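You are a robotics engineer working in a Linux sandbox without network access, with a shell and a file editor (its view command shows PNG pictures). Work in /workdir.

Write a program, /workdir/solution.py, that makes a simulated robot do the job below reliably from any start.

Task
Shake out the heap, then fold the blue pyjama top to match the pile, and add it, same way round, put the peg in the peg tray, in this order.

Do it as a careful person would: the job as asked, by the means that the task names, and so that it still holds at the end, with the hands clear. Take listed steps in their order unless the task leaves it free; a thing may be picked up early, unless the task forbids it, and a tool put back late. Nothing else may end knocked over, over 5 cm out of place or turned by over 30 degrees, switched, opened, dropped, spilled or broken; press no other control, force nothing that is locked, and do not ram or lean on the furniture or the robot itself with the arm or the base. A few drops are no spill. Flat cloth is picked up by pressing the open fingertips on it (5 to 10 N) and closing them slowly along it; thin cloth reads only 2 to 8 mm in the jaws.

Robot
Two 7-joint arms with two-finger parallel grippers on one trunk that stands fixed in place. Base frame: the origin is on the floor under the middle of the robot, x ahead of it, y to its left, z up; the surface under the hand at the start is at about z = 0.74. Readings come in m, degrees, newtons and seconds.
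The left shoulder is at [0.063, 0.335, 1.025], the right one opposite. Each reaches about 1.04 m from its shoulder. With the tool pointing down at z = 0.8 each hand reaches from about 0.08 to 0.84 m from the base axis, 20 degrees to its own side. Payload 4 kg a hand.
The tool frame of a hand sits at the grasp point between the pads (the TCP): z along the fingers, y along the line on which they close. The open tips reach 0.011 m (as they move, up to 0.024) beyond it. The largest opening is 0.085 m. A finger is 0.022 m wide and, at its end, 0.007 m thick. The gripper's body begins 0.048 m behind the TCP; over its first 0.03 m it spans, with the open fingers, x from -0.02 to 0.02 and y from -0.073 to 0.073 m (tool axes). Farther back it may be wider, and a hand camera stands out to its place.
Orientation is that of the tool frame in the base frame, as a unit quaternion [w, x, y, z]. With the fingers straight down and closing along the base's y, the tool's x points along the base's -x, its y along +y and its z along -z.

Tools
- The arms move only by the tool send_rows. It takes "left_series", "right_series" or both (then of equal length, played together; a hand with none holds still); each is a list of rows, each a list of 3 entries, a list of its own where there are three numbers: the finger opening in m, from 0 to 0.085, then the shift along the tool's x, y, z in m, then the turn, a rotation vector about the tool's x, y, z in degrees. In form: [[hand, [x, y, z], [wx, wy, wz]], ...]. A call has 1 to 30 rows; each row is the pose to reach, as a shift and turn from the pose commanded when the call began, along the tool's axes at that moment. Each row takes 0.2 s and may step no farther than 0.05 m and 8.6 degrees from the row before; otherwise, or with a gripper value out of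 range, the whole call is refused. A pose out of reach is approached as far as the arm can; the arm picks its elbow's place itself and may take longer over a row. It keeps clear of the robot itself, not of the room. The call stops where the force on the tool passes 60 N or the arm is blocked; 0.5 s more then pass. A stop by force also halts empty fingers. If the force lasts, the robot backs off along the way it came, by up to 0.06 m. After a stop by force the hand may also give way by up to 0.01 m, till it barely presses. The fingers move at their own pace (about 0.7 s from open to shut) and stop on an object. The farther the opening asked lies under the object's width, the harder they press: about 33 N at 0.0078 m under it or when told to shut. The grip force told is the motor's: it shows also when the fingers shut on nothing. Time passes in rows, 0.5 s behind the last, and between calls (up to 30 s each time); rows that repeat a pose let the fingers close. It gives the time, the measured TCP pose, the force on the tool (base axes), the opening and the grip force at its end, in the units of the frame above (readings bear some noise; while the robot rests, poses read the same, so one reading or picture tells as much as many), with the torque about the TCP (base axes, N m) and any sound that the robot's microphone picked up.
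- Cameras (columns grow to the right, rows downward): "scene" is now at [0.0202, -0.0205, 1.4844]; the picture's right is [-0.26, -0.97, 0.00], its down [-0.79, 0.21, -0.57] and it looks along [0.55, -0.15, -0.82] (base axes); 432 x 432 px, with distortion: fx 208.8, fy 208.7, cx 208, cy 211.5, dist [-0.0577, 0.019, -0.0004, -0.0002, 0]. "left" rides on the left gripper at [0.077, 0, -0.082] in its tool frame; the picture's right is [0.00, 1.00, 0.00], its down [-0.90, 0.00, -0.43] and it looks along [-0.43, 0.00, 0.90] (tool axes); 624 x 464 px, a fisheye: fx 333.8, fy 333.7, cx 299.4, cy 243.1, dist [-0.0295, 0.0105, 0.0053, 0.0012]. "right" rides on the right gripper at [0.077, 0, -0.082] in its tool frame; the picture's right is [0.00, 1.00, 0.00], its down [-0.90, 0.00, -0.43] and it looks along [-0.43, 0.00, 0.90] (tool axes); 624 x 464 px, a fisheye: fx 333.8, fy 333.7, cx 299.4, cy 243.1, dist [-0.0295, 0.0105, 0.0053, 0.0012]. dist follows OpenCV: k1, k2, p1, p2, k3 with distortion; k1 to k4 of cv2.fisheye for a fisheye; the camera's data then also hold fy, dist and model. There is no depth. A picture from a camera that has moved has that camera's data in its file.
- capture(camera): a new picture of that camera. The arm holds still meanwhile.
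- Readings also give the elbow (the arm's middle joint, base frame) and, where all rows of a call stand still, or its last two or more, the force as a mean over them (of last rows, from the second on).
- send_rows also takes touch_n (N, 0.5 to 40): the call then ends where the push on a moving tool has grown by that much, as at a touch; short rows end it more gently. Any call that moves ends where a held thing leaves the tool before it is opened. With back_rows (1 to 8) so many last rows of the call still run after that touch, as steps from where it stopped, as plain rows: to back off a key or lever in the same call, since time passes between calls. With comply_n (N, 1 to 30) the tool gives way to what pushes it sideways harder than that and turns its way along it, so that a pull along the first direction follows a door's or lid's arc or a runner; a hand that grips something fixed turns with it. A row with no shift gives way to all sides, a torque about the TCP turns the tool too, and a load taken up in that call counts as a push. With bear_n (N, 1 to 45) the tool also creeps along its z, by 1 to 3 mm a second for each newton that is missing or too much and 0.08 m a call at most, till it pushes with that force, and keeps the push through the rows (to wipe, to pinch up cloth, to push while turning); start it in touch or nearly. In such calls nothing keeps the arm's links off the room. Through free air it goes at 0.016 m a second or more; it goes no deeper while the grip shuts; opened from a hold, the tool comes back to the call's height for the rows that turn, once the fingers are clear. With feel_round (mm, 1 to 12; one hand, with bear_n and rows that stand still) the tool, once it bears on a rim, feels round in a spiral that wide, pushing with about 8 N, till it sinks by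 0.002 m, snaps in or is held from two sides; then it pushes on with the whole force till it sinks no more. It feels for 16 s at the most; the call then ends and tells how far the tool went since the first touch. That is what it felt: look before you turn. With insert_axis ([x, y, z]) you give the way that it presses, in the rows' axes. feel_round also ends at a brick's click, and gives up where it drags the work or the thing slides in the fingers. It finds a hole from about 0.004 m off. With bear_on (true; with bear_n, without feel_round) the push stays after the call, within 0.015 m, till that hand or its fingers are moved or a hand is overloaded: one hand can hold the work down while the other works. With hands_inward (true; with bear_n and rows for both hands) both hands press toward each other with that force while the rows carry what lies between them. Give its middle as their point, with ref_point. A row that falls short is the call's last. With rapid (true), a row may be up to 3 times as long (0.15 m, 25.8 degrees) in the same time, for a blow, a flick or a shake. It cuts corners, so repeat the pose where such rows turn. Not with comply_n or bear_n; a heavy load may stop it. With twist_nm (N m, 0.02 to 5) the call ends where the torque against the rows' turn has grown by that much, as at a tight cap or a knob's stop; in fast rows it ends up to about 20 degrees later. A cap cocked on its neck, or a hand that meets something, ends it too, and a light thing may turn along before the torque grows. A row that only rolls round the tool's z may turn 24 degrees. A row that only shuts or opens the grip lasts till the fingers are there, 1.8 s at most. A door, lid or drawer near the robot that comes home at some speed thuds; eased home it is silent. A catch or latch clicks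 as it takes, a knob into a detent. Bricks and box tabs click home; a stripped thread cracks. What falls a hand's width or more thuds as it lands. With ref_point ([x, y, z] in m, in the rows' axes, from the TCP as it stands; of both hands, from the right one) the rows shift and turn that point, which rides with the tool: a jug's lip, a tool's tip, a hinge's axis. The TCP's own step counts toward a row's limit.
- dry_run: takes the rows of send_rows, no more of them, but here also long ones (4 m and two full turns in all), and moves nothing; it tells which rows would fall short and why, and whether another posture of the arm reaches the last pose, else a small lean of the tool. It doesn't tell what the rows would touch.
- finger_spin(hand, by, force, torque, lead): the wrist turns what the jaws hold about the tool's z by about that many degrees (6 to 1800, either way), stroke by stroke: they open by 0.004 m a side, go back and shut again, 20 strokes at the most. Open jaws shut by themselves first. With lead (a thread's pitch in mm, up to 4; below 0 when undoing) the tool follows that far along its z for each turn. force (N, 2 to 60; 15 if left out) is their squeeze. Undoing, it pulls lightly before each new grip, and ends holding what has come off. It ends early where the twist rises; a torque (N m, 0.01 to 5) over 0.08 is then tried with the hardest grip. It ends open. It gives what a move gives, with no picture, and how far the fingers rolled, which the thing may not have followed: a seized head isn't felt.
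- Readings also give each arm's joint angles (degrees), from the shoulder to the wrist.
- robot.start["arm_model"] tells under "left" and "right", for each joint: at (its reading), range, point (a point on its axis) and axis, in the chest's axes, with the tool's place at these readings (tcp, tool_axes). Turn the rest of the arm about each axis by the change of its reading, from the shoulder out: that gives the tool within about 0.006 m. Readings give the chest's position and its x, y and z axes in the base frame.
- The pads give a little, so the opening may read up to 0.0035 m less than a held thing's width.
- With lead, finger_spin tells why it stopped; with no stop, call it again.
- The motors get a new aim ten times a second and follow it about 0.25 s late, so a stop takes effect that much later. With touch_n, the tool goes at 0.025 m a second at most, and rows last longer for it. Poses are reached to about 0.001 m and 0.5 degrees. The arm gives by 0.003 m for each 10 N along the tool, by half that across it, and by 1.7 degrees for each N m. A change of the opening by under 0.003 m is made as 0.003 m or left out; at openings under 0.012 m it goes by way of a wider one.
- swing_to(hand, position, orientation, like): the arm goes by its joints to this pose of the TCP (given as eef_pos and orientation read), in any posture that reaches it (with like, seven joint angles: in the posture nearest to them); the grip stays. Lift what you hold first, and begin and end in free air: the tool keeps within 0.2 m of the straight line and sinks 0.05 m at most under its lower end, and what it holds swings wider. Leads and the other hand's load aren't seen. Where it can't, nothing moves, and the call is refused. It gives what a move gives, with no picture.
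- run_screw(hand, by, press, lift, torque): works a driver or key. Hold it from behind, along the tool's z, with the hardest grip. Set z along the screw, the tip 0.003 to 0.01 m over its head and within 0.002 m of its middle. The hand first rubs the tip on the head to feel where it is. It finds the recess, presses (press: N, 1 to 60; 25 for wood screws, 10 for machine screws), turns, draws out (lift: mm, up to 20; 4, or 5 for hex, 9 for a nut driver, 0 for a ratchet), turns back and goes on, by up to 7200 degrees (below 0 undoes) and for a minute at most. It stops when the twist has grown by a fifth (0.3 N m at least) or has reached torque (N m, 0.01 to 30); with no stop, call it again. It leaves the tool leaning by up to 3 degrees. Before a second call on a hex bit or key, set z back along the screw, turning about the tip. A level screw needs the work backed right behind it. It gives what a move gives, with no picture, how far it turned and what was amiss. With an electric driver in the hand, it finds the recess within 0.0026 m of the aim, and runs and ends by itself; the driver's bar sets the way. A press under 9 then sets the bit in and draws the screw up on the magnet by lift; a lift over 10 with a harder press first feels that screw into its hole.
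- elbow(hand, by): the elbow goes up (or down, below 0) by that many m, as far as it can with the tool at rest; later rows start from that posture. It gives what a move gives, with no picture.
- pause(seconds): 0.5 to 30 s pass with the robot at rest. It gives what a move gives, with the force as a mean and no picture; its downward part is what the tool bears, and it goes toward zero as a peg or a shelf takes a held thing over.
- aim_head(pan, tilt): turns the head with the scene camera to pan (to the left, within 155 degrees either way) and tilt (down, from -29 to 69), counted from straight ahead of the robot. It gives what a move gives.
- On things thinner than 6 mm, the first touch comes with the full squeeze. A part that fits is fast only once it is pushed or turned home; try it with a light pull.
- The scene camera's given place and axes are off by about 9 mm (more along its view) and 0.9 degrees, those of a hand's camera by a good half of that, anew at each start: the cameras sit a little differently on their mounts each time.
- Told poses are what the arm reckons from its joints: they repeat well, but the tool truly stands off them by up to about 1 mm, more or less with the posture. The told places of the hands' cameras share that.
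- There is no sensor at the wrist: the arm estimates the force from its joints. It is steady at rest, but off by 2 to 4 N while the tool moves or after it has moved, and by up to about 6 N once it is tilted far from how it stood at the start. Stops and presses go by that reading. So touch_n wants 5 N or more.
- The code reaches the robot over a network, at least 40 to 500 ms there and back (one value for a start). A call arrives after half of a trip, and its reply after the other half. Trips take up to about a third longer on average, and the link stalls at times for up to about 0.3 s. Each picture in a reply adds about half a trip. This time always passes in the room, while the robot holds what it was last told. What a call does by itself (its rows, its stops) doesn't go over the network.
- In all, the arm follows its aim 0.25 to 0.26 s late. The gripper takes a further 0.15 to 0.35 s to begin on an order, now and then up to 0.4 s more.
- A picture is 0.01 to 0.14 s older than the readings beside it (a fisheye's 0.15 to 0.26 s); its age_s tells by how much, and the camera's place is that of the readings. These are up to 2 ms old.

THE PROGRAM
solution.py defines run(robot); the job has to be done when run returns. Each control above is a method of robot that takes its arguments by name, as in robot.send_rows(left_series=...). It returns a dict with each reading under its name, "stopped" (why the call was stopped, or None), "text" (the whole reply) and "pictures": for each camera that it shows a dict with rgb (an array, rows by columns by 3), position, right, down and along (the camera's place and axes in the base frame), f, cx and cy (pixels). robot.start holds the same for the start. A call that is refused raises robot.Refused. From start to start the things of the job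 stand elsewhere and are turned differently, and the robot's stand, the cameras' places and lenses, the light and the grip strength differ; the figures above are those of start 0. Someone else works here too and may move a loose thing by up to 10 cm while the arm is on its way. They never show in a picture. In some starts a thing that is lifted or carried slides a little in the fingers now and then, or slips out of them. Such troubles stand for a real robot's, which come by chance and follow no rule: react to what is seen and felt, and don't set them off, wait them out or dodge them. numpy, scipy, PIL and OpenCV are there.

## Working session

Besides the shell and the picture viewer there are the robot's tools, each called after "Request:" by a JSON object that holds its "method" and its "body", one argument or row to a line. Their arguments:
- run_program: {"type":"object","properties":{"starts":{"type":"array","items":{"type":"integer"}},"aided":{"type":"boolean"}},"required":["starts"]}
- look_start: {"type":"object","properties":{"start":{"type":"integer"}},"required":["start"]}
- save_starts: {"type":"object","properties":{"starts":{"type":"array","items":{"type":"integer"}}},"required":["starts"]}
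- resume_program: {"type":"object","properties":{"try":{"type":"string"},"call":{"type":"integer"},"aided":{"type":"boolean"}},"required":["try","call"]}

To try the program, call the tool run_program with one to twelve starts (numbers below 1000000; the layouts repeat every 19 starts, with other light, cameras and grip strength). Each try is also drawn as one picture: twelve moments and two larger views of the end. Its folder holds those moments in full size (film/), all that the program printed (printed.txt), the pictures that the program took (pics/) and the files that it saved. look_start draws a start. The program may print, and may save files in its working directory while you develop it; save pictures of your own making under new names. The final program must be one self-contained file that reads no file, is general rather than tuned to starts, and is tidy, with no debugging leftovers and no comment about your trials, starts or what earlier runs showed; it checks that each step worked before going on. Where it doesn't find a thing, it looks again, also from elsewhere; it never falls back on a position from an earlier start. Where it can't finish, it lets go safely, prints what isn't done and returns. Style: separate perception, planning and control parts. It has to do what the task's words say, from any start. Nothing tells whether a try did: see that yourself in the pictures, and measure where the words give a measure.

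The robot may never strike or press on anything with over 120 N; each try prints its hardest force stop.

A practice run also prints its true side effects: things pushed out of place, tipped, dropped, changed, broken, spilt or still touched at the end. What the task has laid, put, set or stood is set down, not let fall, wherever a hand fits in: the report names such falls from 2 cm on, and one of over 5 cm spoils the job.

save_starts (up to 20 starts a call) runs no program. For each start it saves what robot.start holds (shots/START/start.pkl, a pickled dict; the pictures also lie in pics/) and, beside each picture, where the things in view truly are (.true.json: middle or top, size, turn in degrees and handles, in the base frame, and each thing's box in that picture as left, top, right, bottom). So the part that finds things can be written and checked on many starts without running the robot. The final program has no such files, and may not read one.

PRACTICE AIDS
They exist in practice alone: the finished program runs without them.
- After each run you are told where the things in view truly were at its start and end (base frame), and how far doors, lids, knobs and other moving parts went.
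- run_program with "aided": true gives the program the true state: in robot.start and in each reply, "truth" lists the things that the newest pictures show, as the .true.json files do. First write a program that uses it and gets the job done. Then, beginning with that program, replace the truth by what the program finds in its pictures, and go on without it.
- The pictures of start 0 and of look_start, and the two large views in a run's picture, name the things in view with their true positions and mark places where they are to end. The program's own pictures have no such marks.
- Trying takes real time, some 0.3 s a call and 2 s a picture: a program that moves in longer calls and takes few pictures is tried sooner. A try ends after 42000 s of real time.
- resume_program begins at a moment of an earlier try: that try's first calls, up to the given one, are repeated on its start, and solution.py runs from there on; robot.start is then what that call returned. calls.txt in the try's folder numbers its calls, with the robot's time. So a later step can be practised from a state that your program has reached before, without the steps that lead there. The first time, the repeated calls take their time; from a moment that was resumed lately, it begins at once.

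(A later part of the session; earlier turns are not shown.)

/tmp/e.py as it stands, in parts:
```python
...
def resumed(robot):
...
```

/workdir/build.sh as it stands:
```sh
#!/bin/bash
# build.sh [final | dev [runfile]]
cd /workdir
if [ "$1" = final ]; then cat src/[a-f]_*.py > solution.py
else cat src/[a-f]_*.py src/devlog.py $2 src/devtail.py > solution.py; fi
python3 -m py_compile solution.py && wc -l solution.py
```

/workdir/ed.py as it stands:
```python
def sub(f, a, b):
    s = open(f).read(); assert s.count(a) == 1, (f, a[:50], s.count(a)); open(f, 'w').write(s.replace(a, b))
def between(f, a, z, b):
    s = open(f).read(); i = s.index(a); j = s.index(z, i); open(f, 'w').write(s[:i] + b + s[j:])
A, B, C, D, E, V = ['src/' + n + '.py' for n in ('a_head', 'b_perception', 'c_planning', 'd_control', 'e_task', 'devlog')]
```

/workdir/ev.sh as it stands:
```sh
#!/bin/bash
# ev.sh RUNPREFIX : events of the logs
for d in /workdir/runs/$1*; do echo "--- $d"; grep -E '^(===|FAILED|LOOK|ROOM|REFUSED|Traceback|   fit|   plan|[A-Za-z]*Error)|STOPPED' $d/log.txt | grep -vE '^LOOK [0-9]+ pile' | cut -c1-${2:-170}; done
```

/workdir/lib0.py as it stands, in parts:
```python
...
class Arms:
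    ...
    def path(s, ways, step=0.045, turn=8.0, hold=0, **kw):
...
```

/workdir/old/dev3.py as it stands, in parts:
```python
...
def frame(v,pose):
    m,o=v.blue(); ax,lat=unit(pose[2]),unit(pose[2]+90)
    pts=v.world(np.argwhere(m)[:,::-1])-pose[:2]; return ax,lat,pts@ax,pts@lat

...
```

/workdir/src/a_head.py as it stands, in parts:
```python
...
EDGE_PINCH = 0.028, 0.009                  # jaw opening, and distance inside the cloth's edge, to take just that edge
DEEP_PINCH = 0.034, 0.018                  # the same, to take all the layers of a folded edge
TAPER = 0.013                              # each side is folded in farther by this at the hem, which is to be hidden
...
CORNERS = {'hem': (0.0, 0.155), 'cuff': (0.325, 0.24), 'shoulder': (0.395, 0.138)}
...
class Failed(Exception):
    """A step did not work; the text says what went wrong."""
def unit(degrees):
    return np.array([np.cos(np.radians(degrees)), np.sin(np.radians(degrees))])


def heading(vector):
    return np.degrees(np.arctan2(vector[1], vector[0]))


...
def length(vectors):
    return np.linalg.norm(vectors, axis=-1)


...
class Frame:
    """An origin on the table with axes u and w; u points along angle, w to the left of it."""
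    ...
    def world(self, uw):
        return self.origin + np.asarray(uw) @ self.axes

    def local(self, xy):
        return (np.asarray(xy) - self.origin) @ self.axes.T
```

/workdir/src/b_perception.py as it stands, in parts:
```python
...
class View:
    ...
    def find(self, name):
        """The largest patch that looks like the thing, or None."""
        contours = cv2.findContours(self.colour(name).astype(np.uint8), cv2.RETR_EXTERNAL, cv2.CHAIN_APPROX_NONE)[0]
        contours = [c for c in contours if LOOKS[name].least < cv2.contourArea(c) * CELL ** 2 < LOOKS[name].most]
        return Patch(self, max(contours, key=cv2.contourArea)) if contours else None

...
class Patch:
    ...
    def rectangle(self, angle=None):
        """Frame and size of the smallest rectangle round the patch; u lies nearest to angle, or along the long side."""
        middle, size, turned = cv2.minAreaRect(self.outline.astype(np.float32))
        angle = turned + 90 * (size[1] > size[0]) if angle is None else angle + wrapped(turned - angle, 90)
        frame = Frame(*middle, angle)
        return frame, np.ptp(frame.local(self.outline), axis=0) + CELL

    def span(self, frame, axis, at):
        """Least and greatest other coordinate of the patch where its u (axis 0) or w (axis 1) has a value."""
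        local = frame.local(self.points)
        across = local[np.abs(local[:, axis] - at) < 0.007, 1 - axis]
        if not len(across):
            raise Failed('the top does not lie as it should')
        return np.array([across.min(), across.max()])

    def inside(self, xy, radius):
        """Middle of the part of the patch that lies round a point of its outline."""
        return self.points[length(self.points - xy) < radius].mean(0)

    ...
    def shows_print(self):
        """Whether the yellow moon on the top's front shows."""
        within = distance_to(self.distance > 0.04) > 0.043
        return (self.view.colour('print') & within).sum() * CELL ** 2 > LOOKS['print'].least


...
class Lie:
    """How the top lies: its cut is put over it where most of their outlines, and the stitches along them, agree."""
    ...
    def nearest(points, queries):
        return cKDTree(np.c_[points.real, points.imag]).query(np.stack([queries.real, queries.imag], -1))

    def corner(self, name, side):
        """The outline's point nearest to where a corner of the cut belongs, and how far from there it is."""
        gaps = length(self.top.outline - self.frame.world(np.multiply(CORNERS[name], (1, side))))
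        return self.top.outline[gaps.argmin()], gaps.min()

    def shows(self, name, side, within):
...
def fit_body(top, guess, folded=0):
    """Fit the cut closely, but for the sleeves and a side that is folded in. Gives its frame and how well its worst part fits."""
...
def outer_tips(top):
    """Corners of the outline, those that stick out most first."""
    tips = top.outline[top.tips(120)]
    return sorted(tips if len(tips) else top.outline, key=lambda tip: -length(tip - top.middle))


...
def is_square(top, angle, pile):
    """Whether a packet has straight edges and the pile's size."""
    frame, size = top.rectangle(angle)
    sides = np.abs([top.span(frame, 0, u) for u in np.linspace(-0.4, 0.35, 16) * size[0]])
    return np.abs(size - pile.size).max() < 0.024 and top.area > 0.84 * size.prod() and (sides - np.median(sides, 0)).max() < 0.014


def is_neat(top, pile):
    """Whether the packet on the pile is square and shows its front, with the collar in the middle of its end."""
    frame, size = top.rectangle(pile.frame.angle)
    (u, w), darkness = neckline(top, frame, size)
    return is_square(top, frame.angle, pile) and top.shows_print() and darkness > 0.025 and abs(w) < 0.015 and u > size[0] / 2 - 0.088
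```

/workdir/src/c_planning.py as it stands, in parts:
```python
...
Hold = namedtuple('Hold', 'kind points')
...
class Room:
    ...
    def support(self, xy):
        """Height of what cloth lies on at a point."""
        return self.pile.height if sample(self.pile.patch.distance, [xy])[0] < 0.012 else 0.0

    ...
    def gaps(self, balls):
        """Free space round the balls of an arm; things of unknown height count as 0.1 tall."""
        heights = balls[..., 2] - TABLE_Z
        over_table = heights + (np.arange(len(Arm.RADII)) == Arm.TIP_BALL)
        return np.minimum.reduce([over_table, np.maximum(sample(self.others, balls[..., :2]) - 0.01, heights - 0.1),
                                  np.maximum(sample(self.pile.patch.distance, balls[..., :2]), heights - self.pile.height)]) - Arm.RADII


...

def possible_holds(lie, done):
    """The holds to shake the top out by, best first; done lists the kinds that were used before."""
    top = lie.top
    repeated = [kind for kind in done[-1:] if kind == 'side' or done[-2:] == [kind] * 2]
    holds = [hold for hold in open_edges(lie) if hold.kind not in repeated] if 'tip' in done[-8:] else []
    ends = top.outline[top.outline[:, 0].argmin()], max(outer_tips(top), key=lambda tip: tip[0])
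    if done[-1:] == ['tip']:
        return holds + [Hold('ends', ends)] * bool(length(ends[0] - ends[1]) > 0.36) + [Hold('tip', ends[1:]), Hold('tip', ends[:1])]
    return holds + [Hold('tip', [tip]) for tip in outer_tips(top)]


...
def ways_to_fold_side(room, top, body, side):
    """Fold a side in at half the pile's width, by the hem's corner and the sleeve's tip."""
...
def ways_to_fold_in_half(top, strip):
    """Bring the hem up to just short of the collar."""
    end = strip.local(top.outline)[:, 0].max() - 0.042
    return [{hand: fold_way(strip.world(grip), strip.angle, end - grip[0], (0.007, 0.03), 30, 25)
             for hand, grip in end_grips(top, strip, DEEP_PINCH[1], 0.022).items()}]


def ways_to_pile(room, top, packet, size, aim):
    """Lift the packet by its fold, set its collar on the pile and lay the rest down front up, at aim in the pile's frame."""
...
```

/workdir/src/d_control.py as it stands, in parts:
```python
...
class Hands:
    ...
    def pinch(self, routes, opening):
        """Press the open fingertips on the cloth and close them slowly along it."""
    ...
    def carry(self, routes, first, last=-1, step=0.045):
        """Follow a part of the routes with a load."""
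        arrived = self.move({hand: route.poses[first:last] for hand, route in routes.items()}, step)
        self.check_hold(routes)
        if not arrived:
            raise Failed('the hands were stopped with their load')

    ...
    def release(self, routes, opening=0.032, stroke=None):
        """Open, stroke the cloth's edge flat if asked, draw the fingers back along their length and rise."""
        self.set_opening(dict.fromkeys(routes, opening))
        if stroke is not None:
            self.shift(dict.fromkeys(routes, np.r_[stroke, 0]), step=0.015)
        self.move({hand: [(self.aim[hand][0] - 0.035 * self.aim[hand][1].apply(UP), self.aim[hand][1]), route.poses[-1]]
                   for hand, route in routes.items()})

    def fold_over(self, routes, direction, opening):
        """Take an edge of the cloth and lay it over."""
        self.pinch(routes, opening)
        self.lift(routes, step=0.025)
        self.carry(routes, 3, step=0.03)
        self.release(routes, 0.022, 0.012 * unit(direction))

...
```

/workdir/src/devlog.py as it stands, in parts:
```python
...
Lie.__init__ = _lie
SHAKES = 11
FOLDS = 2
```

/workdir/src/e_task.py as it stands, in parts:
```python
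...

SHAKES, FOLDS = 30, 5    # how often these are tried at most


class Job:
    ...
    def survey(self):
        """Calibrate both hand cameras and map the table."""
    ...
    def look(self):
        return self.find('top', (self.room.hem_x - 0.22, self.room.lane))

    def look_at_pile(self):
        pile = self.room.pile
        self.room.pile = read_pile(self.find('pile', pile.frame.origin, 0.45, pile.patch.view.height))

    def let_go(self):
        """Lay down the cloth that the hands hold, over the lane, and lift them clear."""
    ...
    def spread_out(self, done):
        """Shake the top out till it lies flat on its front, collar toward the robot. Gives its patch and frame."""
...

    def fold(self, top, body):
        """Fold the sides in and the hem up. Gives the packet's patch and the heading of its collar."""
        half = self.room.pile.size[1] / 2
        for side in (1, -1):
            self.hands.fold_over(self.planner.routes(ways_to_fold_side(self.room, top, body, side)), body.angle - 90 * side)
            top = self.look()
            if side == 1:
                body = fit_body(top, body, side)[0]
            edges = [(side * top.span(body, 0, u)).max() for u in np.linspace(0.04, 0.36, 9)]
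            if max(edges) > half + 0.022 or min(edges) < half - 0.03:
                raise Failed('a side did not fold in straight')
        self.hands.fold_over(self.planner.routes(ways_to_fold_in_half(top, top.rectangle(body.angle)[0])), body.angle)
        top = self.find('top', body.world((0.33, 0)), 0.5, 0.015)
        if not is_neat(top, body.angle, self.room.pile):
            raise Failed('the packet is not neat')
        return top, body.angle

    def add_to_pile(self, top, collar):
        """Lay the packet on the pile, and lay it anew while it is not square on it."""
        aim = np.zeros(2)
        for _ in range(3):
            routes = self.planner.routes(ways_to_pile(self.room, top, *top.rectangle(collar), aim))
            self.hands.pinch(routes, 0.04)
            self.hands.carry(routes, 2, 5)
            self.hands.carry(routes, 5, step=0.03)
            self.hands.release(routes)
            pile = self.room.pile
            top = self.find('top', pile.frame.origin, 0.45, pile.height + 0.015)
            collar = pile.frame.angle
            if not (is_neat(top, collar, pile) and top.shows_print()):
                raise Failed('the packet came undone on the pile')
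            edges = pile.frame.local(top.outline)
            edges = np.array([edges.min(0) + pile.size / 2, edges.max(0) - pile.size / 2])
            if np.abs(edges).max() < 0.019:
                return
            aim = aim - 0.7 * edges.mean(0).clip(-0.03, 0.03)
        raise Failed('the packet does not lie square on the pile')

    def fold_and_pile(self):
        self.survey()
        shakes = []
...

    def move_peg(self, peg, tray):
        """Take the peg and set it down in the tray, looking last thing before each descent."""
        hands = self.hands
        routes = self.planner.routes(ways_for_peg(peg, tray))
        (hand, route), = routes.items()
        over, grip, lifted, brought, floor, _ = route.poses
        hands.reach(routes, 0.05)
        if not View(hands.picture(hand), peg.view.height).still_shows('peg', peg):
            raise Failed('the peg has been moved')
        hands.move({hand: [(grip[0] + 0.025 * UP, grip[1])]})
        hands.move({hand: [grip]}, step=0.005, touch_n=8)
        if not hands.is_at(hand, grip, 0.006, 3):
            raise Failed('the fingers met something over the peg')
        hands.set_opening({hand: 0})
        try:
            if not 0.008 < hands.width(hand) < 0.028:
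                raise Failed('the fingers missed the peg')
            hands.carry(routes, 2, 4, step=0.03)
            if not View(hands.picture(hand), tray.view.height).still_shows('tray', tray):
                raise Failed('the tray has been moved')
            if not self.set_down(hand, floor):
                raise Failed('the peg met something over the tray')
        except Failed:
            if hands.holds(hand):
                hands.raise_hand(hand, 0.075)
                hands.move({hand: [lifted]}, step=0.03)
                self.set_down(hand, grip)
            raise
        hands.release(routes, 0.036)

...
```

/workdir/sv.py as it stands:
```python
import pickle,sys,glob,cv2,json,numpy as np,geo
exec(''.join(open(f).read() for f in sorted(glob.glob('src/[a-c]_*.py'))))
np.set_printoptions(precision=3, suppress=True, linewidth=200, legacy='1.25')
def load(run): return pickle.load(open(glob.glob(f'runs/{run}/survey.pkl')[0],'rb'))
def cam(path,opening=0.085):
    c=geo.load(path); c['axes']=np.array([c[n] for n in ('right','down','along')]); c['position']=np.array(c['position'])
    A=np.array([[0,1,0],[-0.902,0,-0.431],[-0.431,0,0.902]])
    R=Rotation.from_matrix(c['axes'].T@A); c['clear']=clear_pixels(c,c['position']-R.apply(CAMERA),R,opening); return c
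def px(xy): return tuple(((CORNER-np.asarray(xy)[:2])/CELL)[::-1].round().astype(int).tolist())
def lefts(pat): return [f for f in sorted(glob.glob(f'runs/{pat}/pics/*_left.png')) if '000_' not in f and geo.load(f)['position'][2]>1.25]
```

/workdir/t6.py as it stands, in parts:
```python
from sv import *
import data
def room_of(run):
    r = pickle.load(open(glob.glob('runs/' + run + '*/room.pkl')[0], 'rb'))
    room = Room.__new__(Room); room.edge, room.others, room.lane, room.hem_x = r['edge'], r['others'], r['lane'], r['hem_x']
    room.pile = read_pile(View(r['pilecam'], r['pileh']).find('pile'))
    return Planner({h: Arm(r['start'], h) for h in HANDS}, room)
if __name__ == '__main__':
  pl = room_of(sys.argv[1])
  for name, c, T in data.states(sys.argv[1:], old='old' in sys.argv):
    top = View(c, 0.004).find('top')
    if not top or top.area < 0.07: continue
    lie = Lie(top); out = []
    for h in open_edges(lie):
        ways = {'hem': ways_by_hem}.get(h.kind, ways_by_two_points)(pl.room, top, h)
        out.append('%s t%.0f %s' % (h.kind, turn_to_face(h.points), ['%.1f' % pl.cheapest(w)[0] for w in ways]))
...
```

View /workdir/runs/025_start34/film.png

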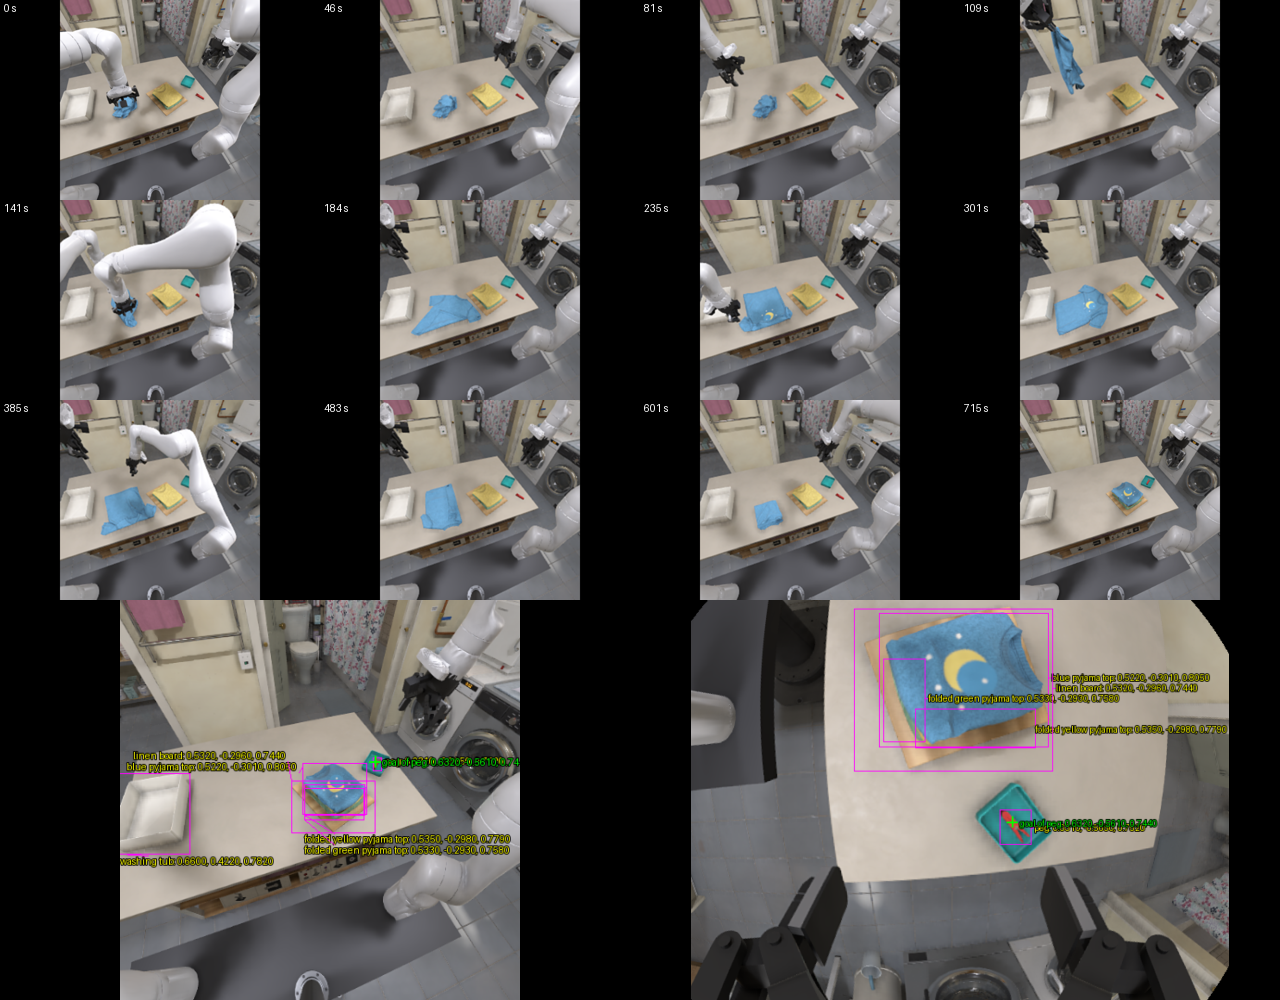

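```bash
cd /workdir && cat > /tmp/p.py <<'EOF'
import sys; sys.path.insert(0,'/workdir')
from ed import *
sub(C, '''def possible_holds(lie, done):
    """The holds to shake the top out by, best first; done lists the kinds that were used before."""
    top = lie.top
''', '''def possible_holds(room, lie, done):
    """The holds to shake the top out by, best first; done lists the kinds that were used before."""
    top = lie.top
    if room.support(top.middle) and top.shows_print():    # a packet that is to be folded anew
        corners = room.pile.frame.world(room.pile.size * [(0.5, 0.45), (0.5, -0.45)])
        return [Hold('shoulders', [top.nearest(corner) for corner in corners])] + [Hold('tip', [tip]) for tip in outer_tips(top)]
''')
sub(C, "possible_holds(lie, done)\n", "possible_holds(planner.room, lie, done)\n")
sub(B, '''    def inside(self, xy, radius):''', '''    def nearest(self, xy):
        return self.outline[length(self.outline - xy).argmin()]

    def inside(self, xy, radius):''')
sub(B, '''        gaps = length(self.top.outline - self.frame.world(np.multiply(CORNERS[name], (1, side))))
        return self.top.outline[gaps.argmin()], gaps.min()
''', '''        place = self.frame.world(np.multiply(CORNERS[name], (1, side)))
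        return self.top.nearest(place), length(self.top.nearest(place) - place)
''')
between(E, "    def fold(self, top, body):", "    def move_peg(", '''    def fold(self, top, body):
        """Fold the sides in and the hem up. Gives the packet's patch and the heading of its collar."""
        along = np.linspace(0.04, 0.36, 9)
        crease = self.room.pile.size[1] / 2 - np.interp(along, (0, 0.32), (TAPER, 0))
        for side in (1, -1):
            routes = self.planner.routes(ways_to_fold_side(self.room, top, body, side))
            self.hands.fold_over(routes, body.angle - 90 * side, EDGE_PINCH[0])
            top = self.look()
            if side == 1:
                body = fit_body(top, body, side)[0]
            beyond = [(side * top.span(body, 0, u)).max() for u in along] - crease
            if beyond.max() > 0.024 or beyond.min() < -0.028:
                raise Failed('a side did not fold in straight')
        routes = self.planner.routes(ways_to_fold_in_half(top, body))
        self.hands.fold_over(routes, body.angle, DEEP_PINCH[0])
        top = self.find('top', body.world((0.33, 0)), 0.5, 0.015)
        if not is_square(top, body.angle, self.room.pile):
            raise Failed('the packet is not square')
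        return top, body.angle

    def add_to_pile(self, top, collar):
        """Lay the packet on the pile, and lay it anew while it is not square on it."""
        hands, pile, aim = self.hands, self.room.pile, np.zeros(2)
        for _ in range(3):
            routes = self.planner.routes(ways_to_pile(self.room, top, *top.rectangle(collar), aim))
            collar = pile.frame.angle
            hands.pinch(routes, 0.04)
            hands.carry(routes, 2, 5, step=0.025)
            hands.carry(routes, 5, step=0.03)
            hands.release(routes, stroke=-0.015 * unit(collar))
            top = self.find('top', pile.frame.origin, 0.45, pile.height + 0.015)
            if not is_neat(top, pile):
                raise Failed('the packet does not lie neatly on the pile')
            edges = pile.frame.local(top.outline)
            edges = np.array([edges.min(0) + pile.size / 2, edges.max(0) - pile.size / 2])
            if np.abs(edges).max() < 0.019:
                return
            aim = aim - 0.7 * edges.mean(0).clip(-0.03, 0.03)
        raise Failed('the packet does not lie square on the pile')

    def fold_and_pile(self):
        self.survey()
        shakes = []
        for attempts_left in range(FOLDS - 1, -1, -1):
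            flat = self.spread_out(shakes)
            try:
                packet = self.fold(*flat)
                self.look_at_pile()
                return self.add_to_pile(*packet)
            except Failed:
                if not attempts_left or self.hands.reading['time_s'] > PATIENCE:
                    raise
                self.let_go()

''')
sub(E, "SHAKES, FOLDS = 30, 5    # how often these are tried at most\n", "SHAKES, FOLDS = 30, 8    # how often these are tried at most\nPATIENCE = 3000          # seconds after which the top is not folded anew\n")
sub(V, "SHAKES = 11\nFOLDS = 2\n", "SHAKES = 14\nFOLDS = 4\nPATIENCE = 1000\n")
EOF
python3 /tmp/p.py; grep -n "def ways_to_fold_in_half" -A6 src/c_planning.py; grep -n "def end_grips" -A8 src/c_planning.py
```

```text
354:def ways_to_fold_in_half(top, strip):
355-    """Bring the hem up to just short of the collar."""
356-    end = strip.local(top.outline)[:, 0].max() - 0.042
357-    return [{hand: fold_way(strip.world(grip), strip.angle, end - grip[0], (0.007, 0.03), 30, 25)
358-             for hand, grip in end_grips(top, strip, DEEP_PINCH[1], 0.022).items()}]
359-
360-
346:def end_grips(top, frame, inward, sideways):
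347-    """Places (u, w) near both corners of the end from which u runs, by the hand that is nearer."""
348-    start = frame.local(top.outline)[:, 0].min()
349-    across = top.span(frame, 0, start + 0.035) + (sideways, -sideways)
350-    hands = HANDS if abs(wrapped(frame.angle)) > 90 else HANDS[::-1]
351-    return {hand: np.array([top.span(frame, 1, w)[0] + inward, w]) for hand, w in zip(hands, across)}
352-
353-
354-def ways_to_fold_in_half(top, strip):
```

```bash
cd /workdir && cat > /tmp/p.py <<'EOF'
import sys; sys.path.insert(0,'/workdir')
from ed import *
sub(C, '''def ways_to_fold_in_half(top, strip):
    """Bring the hem up to just short of the collar."""
    end = strip.local(top.outline)[:, 0].max() - 0.042
''', '''def ways_to_fold_in_half(top, body):
    """Bring the hem up along the middle of the strip, to just short of the collar."""
    hem, chest = (body.world((u, top.span(body, 0, u).mean())) for u in (0.035, 0.33))
    strip = Frame(*hem, heading(chest - hem))
    end = strip.local(top.outline)[:, 0].max() - 0.048
''')
EOF
python3 /tmp/p.py; cat > src/exp3.py <<'EOF'

def run(robot):
    job = resumed(robot)
    top = job.look(); body = fit_body(top, Lie(top).frame)[0]
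    packet = job.fold(top, body)
    with suppress(Failed): job.add_to_pile(*packet)
    job.let_go()
    job.spread_out(['tip', 'hem'])
EOF
cat src/exproom.py src/exp3.py > /tmp/e.py; ./build.sh dev /tmp/e.py
```

```text
1351 solution.py
```

Request:
{"method": "resume_program", "body": {
  "try": "019_start1",
  "call": 100,
  "aided": true
}}

```text
start 1: the program ran to its end; ended at 1396 s after 292 calls; force stops 0; side effects: none; picture: runs/026_start1/film.png
truly, at the start (base frame, m): blue pyjama top middle [0.453, 0.069, 0.772], its own corners (two of the hem, then the upper outer ends) [[0.374, 0.065, 0.741], [0.446, 0.073, 0.741], [0.502, -0.029, 0.741], [0.398, 0.146, 0.741]], the middle of its top edge [0.537, 0.046, 0.745], 20% lying open; peg middle [0.357, -0.557, 0.748], turned -153.0 degrees; peg tray top [0.716, -0.579, 0.744], turned -104.0 degrees; folded yellow pyjama top middle [0.362, -0.292, 0.779], turned -92.0 degrees; folded green pyjama top middle [0.36, -0.291, 0.758], turned -95.0 degrees; peg tray middle [0.716, -0.579, 0.755], turned -104.0 degrees; linen board middle [0.359, -0.289, 0.744], turned -93.0 degrees
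truly, at the end (base frame, m): blue pyjama top middle [0.507, 0.079, 0.757], its own corners (two of the hem, then the upper outer ends) [[0.266, 0.052, 0.759], [0.505, -0.035, 0.742], [0.651, 0.025, 0.746], [0.482, 0.12, 0.748]], the middle of its top edge [0.648, 0.123, 0.748], 36% lying open; peg middle [0.357, -0.557, 0.748], turned -153.0 degrees; peg tray top [0.716, -0.579, 0.744], turned -104.0 degrees; folded yellow pyjama top middle [0.363, -0.292, 0.779], turned -92.0 degrees; folded green pyjama top middle [0.361, -0.291, 0.758], turned -95.0 degrees; linen board middle [0.36, -0.289, 0.744], turned -93.0 degrees
CRASH Failed('the top never lay flat')
```

```bash
cd /workdir; ./ev.sh 026 150 | grep -v plan; python3 looks.py 026_start1 1 20
```

```text
--- /workdir/runs/026_start1
LOOK 1 top mid [0.435 0.071] area 0.1372 whole True rect [0.453 0.424] 87.4 print False
   fit [0.645 0.05 ] 173.8 fit 1.00
=== fold (after call 1, t=344)
LOOK 2 top mid [0.441 0.109] area 0.1056 whole True rect [0.436 0.322] 176.6 print False
   fit [0.654 0.039] 173.7 fit 1.00
FAILED: swing_to was refused: it found no way there; nothing moved
REFUSED swing_to right [0.6293601221663052, 0.18991008763987396, 0.9398619493571364] swing_to was refused: it found no way there; nothing moved
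LOOK 3 top mid [0.441 0.068] area 0.0707 whole True rect [0.444 0.181] 172.3 print False
LOOK 4 top mid [0.343 0.078] area 0.0353 whole True rect [0.217 0.179] 172.8 print False
=== add_to_pile (after call 43, t=510)
LOOK 5 top mid [ 0.358 -0.294] area 0.0384 whole True rect [0.221 0.195] 175.2 print True
=== let_go (after call 57, t=586)
LOOK 6 top mid [ 0.351 -0.285] area 0.0480 whole True rect [0.25  0.216] 175.1 print True
   fit [ 0.464 -0.292] 177.2 fit 0.00
=== shoulders (after call 66, t=599)
#72 rows4 15s t=637.0 | L p[0.451,-0.2,0.909] f[0.9,1.8,-0.6] w0.0000 q[54,52,2,51,-2,74,-137] | R p[0.44,-0.334,0.915] f[-0.1,-0.2,1.6] w0.0033 q[-12
FAILED: the left hand lost its hold
=== let_go (after call 73, t=639)
LOOK 7 top mid [ 0.355 -0.283] area 0.0471 whole True rect [0.253 0.211] 175.7 print True
   fit [ 0.47  -0.288] 177.1 fit 0.00
=== shoulders (after call 87, t=676)
#95 rows9 touch_n 49s t=720.1 | L p[0.484,0.143,1.265] f[0.5,-1.8,-2.1] w0.0040 q[29,14,9,51,-3,101,-112] | R p[0.486,-0.028,1.266] f[-0.8,2.1,0.9] w0
LOOK 8 top mid [0.453 0.055] area 0.0841 whole True rect [0.384 0.295] 174.4 print False
   fit [0.626 0.039] 177.0 fit 0.00
=== tip (after call 103, t=757)
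LOOK 9 top mid [0.455 0.078] area 0.0528 whole True rect [0.394 0.168] 165.8 print False
   fit [0.447 0.002] 89.8 fit 0.00
=== ends (after call 116, t=797)
#124 rows13 touch_n 29s t=826.5 | L p[0.487,0.283,1.265] f[1.5,-2.2,-0.5] w0.0050 q[11,11,14,54,-9,104,29] | R p[0.484,-0.164,1.264] f[-1.0,2.7,1.7] w
LOOK 10 top mid [0.354 0.151] area 0.0697 whole True rect [0.447 0.264] 84.9 print False
   fit [0.415 0.292] -115.6 fit 0.00
=== tip (after call 134, t=851)
LOOK 11 top mid [0.486 0.071] area 0.0476 whole True rect [0.431 0.162] 7.3 print False
   fit [0.513 0.025] -226.7 fit 0.00
=== ends (after call 147, t=890)
#155 rows12 touch_n 21s t=918.6 | L p[0.486,0.274,1.263] f[0.9,-2.0,-1.4] w0.0036 q[11,11,12,55,-9,104,28] | R p[0.484,-0.153,1.264] f[-1.9,4.1,1.9] w
LOOK 12 top mid [0.38  0.123] area 0.0881 whole True rect [0.42  0.318] 86.3 print True
   fit [0.324 0.112] -30.6 fit 0.00
=== shoulders (after call 165, t=942)
#173 rows9 touch_n 21s t=979.6 | L p[0.487,0.206,1.264] f[1.6,-2.1,0.3] w0.0020 q[27,15,18,50,-6,106,-102] | R p[0.484,-0.088,1.265] f[-0.5,3.9,2.6] w
LOOK 13 top mid [0.445 0.07 ] area 0.1186 whole True rect [0.459 0.366] 90.0 print False
   fit [0.637 0.069] 180.4 fit 0.00
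=== side (after call 181, t=1008)
FAILED: swing_to was refused: it found no way there; nothing moved
REFUSED swing_to right [0.6139300784126113, 0.18206919239050678, 0.9442602830911874] swing_to was refused: it found no way there; nothing moved
#189 rows9 touch_n 44s t=1037.6 | L p[0.489,0.236,1.264] f[1.1,-2.3,0.7] w0.0033 q[5,16,-12,48,4,108,75] | R p[0.483,-0.114,1.265] f[-1.8,2.9,1.1] w0.
LOOK 14 top mid [0.431 0.044] area 0.1324 whole True rect [0.425 0.416] 80.4 print True
   fit [ 0.373 -0.153] 75.5 fit 0.95
=== hem (after call 197, t=1066)
#203 rows5 9s t=1097.1 | L p[0.242,-0.079,0.88] f[0.8,0.8,0.1] w0.0000 q[76,26,3,109,14,39,-67] | R p[0.504,-0.155,0.881] f[-1.6,1.1,1.2] w0.0023 q[17
FAILED: the left hand lost its hold
=== let_go (after call 204, t=1098)
LOOK 15 top mid [0.441 0.03 ] area 0.1346 whole True rect [0.434 0.422] 85.2 print True
   fit [ 0.391 -0.176] 77.3 fit 0.62
=== shoulders (after call 212, t=1124)
FAILED: swing_to was refused: it found no way there; nothing moved
REFUSED swing_to right [0.596725306837369, 0.14198736425734204, 0.9439418635380546] swing_to was refused: it found no way there; nothing moved
#220 rows9 touch_n 24s t=1155.5 | L p[0.487,0.208,1.264] f[0.5,-1.1,0.2] w0.0023 q[10,16,-10,48,3,106,72] | R p[0.485,-0.091,1.263] f[-1.6,2.2,0.4] w0
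LOOK 16 top mid [0.449 0.051] area 0.1140 whole True rect [0.427 0.373] 91.6 print False
   fit [0.642 0.047] -189.8 fit 0.00
=== side (after call 228, t=1185)
LOOK 17 top mid [0.42  0.083] area 0.1125 whole True rect [0.409 0.395] 95.5 print True
   fit [0.328 0.249] -62.5 fit 0.00
=== shoulders (after call 246, t=1244)
#254 rows9 touch_n 20s t=1274.6 | L p[0.487,0.203,1.262] f[0.7,-2.2,0.3] w0.0036 q[26,15,16,50,-6,106,-102] | R p[0.483,-0.085,1.266] f[0.3,3.2,0.9] w
LOOK 18 top mid [0.438 0.057] area 0.1152 whole True rect [0.43  0.366] 90.0 print False
   fit [0.631 0.069] -181.9 fit 0.00
=== side (after call 262, t=1302)
FAILED: swing_to was refused: it found no way there; nothing moved
REFUSED swing_to right [0.5933575850742984, 0.187509854679837, 0.9443060441705917] swing_to was refused: it found no way there; nothing moved
LOOK 19 top mid [0.434 0.034] area 0.1221 whole True rect [0.43 0.36] 87.5 print True
   fit [ 0.388 -0.163] 75.9 fit 0.00
=== tip (after call 278, t=1364)
FAILED: the top never lay flat
Traceback (most recent call last):
20 (2000, 2120, 3)
```

View /workdir/view/a.png

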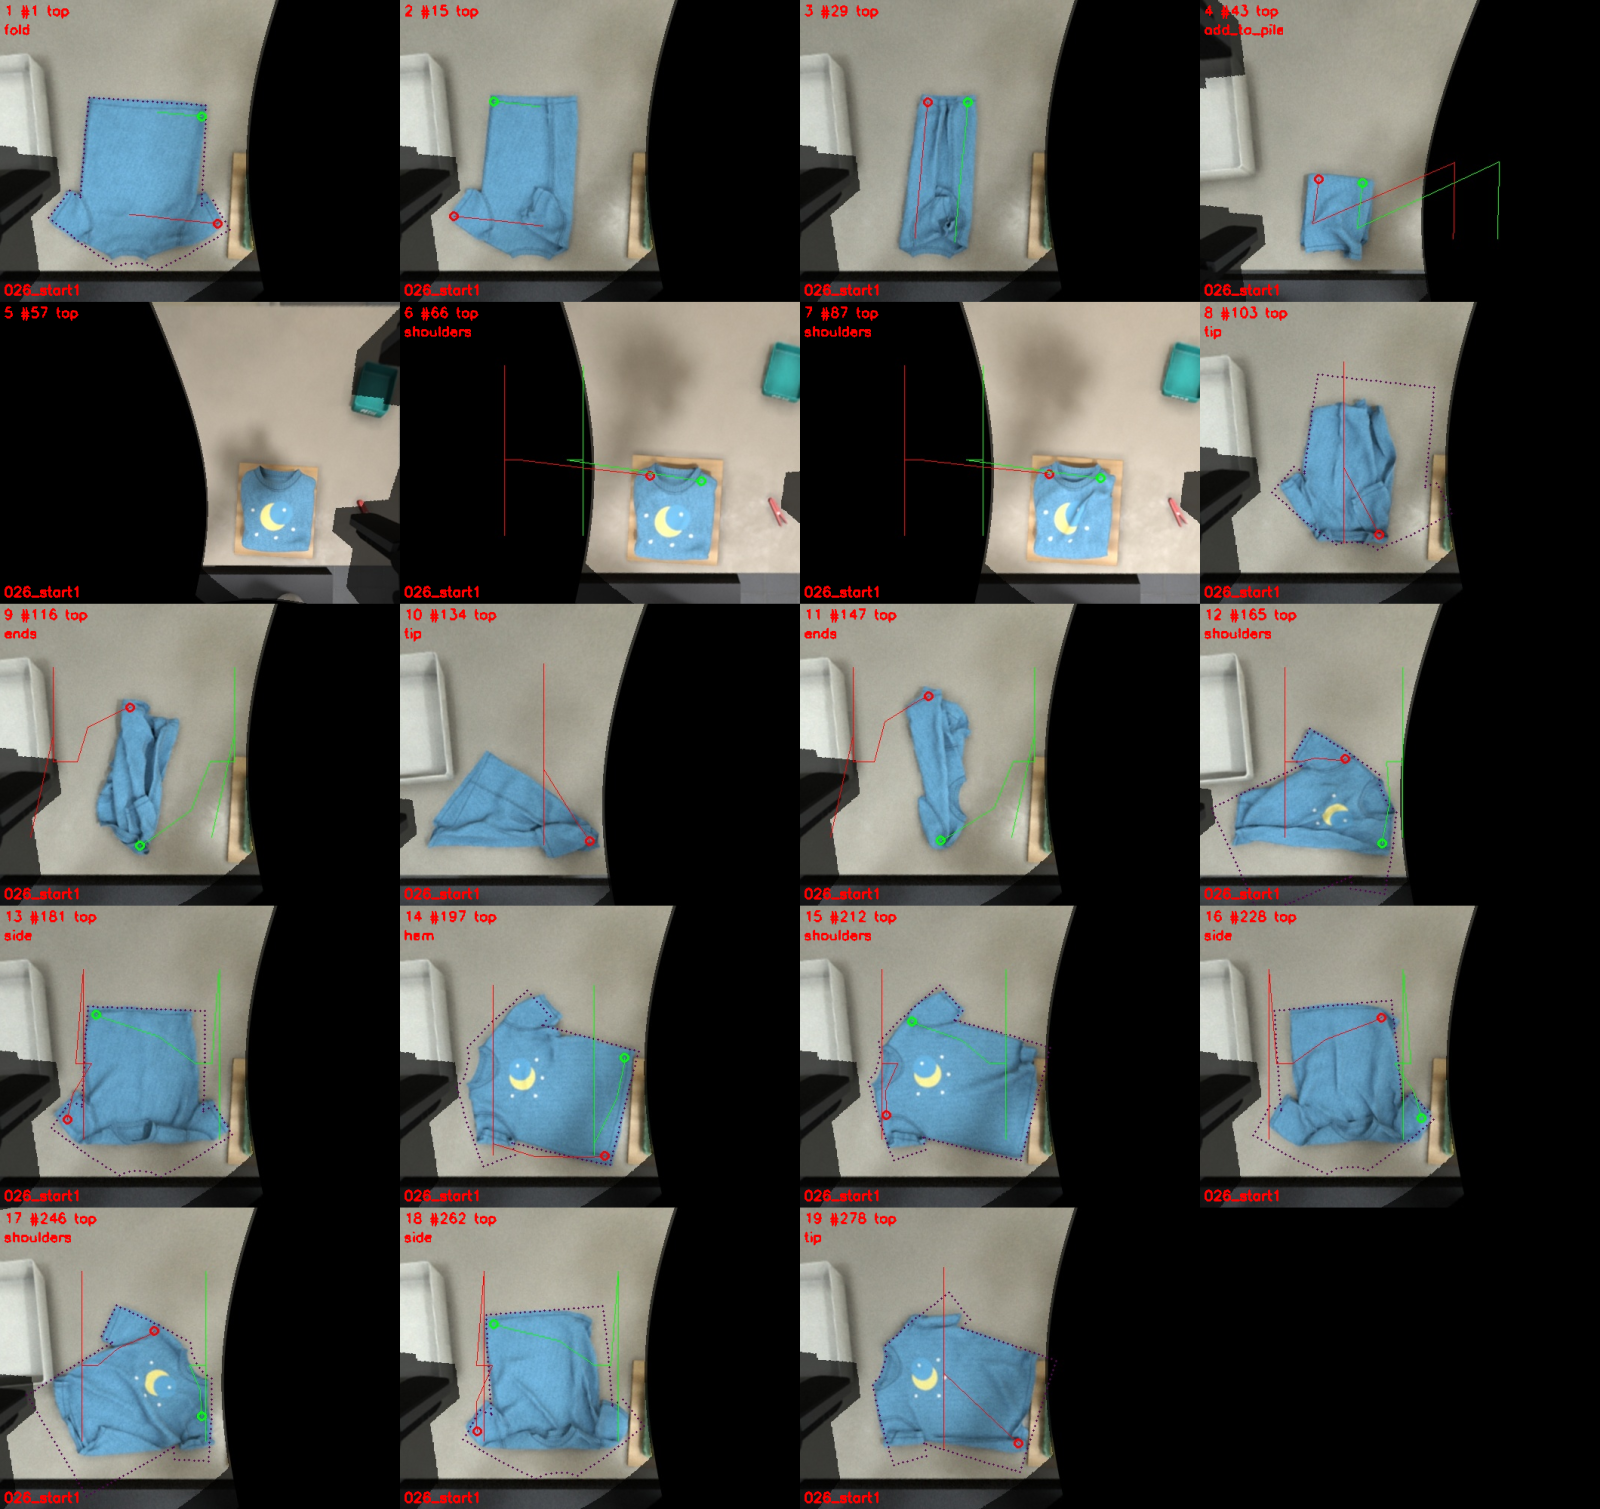

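```bash
cd /workdir && python3 t9.py 026_start1:5; python3 big2.py 026_start1:3 026_start1:4:0.015 026_start1:5:0.065 026_start1:8 026_start1:13 026_start1:15 026_start1:16 026_start1:18 026_start1:19; sed -n '/=== hem/,/LOOK 15/p' runs/026_start1/log.txt | sed -e 's/ q\[[^]]*\]//g' | cut -c1-260
```

```text
026_start1:5 [0.221 0.195] turn -4 fill 0.89 bulge [0.001 0.008] neck depth 0.055 w 0.004 dark 0.062 edges [ 3 -9  1  0] True
=== hem (after call 197, t=1066)
   route left [[0.249, -0.102, 0.747], [0.244, -0.065, 0.932], [0.247, 0.085, 1.122], [0.28, 0.194, 1.242], [0.25, 0.194, 1.182], [0.43, 0.194, 1.052], [0.7, 0.194, 0.754]] tilts [12, 12, 11, 12, 11, 11, 11, 11, 12]
   route right [[0.508, -0.155, 0.747], [0.494, -0.153, 0.932], [0.402, -0.134, 1.122], [0.28, -0.074, 1.242], [0.25, -0.074, 1.182], [0.43, -0.074, 1.052], [0.7, -0.074, 0.754]] tilts [11, 11, 11, 12, 11, 11, 11, 11, 15]
#198 rows1 2s t=1070.2 | L p[0.512,0.14,1.231] f[0.2,-0.2,0.9] w0.0304 | R p[0.436,-0.46,1.147] f[-1.1,0.3,1.9] w0.0290
#199 swing_to 5s t=1078.3 | L p[0.512,0.14,1.23] f[0.7,-0.7,1.6] w0.0304 | R p[0.513,-0.156,0.94] f[-0.5,-0.2,2.4] w0.0290
#200 swing_to 4s t=1086.0 | L p[0.244,-0.1,0.94] f[0.8,-0.8,0.8] w0.0304 | R p[0.513,-0.156,0.941] f[-0.5,0.5,2.1] w0.0290
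#201 rows6 3s t=1087.8 | L p[0.244,-0.102,0.771] f[-0.3,0.6,1.1] w0.0304 | R p[0.513,-0.156,0.771] f[-0.6,0.6,1.1] w0.0290
#202 rows6 bear_n 65s t=1095.8 | L p[0.247,-0.104,0.768] f[0.5,-0.4,6.5] w0.0079 | R p[0.512,-0.155,0.768] f[0.1,0.5,7.4] w0.0023
#203 rows5 9s t=1097.1 | L p[0.242,-0.079,0.88] f[0.8,0.8,0.1] w0.0000 | R p[0.504,-0.155,0.881] f[-1.6,1.1,1.2] w0.0023 | stopped in row 4 (left hand): the held thing left the tool; the commanded pose is now the measured one | STOPPED
FAILED: the left hand lost its hold
#204 rows3 8s t=1098.4 | L p[0.244,-0.1,0.78] f[1.0,0.7,-0.4] w0.0000 | R p[0.513,-0.156,0.78] f[-1.1,1.5,1.3] w0.0023
=== let_go (after call 204, t=1098)
#205 rows1 9s t=1099.8 | L p[0.244,-0.101,0.781] f[1.3,0.4,-0.3] w0.0399 | R p[0.513,-0.156,0.781] f[-0.9,1.6,1.6] w0.0023
#206 rows4 15s t=1102.0 | L p[0.244,-0.101,0.933] f[0.4,0.6,-0.4] w0.0399 | R p[0.513,-0.156,0.78] f[-1.1,1.5,1.4] w0.0023
#207 rows1 8s t=1103.4 | L p[0.244,-0.101,0.933] f[0.2,0.6,-0.3] w0.0399 | R p[0.513,-0.156,0.78] f[-1.1,1.5,1.4] w0.0403
#208 rows4 3s t=1105.5 | L p[0.244,-0.101,0.933] f[0.4,0.5,-0.5] w0.0399 | R p[0.513,-0.156,0.933] f[-1.4,0.0,1.7] w0.0403
#209 swing_to 6s t=1114.4 | L p[0.244,-0.101,0.933] f[0.6,0.1,-0.4] w0.0399 | R p[0.436,-0.459,1.146] f[-1.0,-0.2,2.1] w0.0403
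#210 swing_to 5s t=1122.1 | L p[0.512,0.14,1.23] f[0.6,1.2,-0.3] w0.0399 | R p[0.436,-0.46,1.147] f[-1.0,-1.1,2.0] w0.0403
#211 rows1 2s t=1124.5 | L p[0.513,0.14,1.231] f[0.4,1.1,-0.6] w0.0851 | R p[0.436,-0.46,1.147] f[-0.9,-1.1,2.1] w0.0403
#212 cap left {"top_z": 0.776, "own_corners": [[0.248, -0.146, 0.745], [0.522, -0.181, 0.743], [0.665, 0.067, 0.741], [0.301, 0.187, 0.755]], "lies_open": 0.9, "neck": [0.482, 0.226, 0.743]}
LOOK 15 top mid [0.441 0.03 ] area 0.1346 whole True rect [0.434 0.422] 85.2 print True
```

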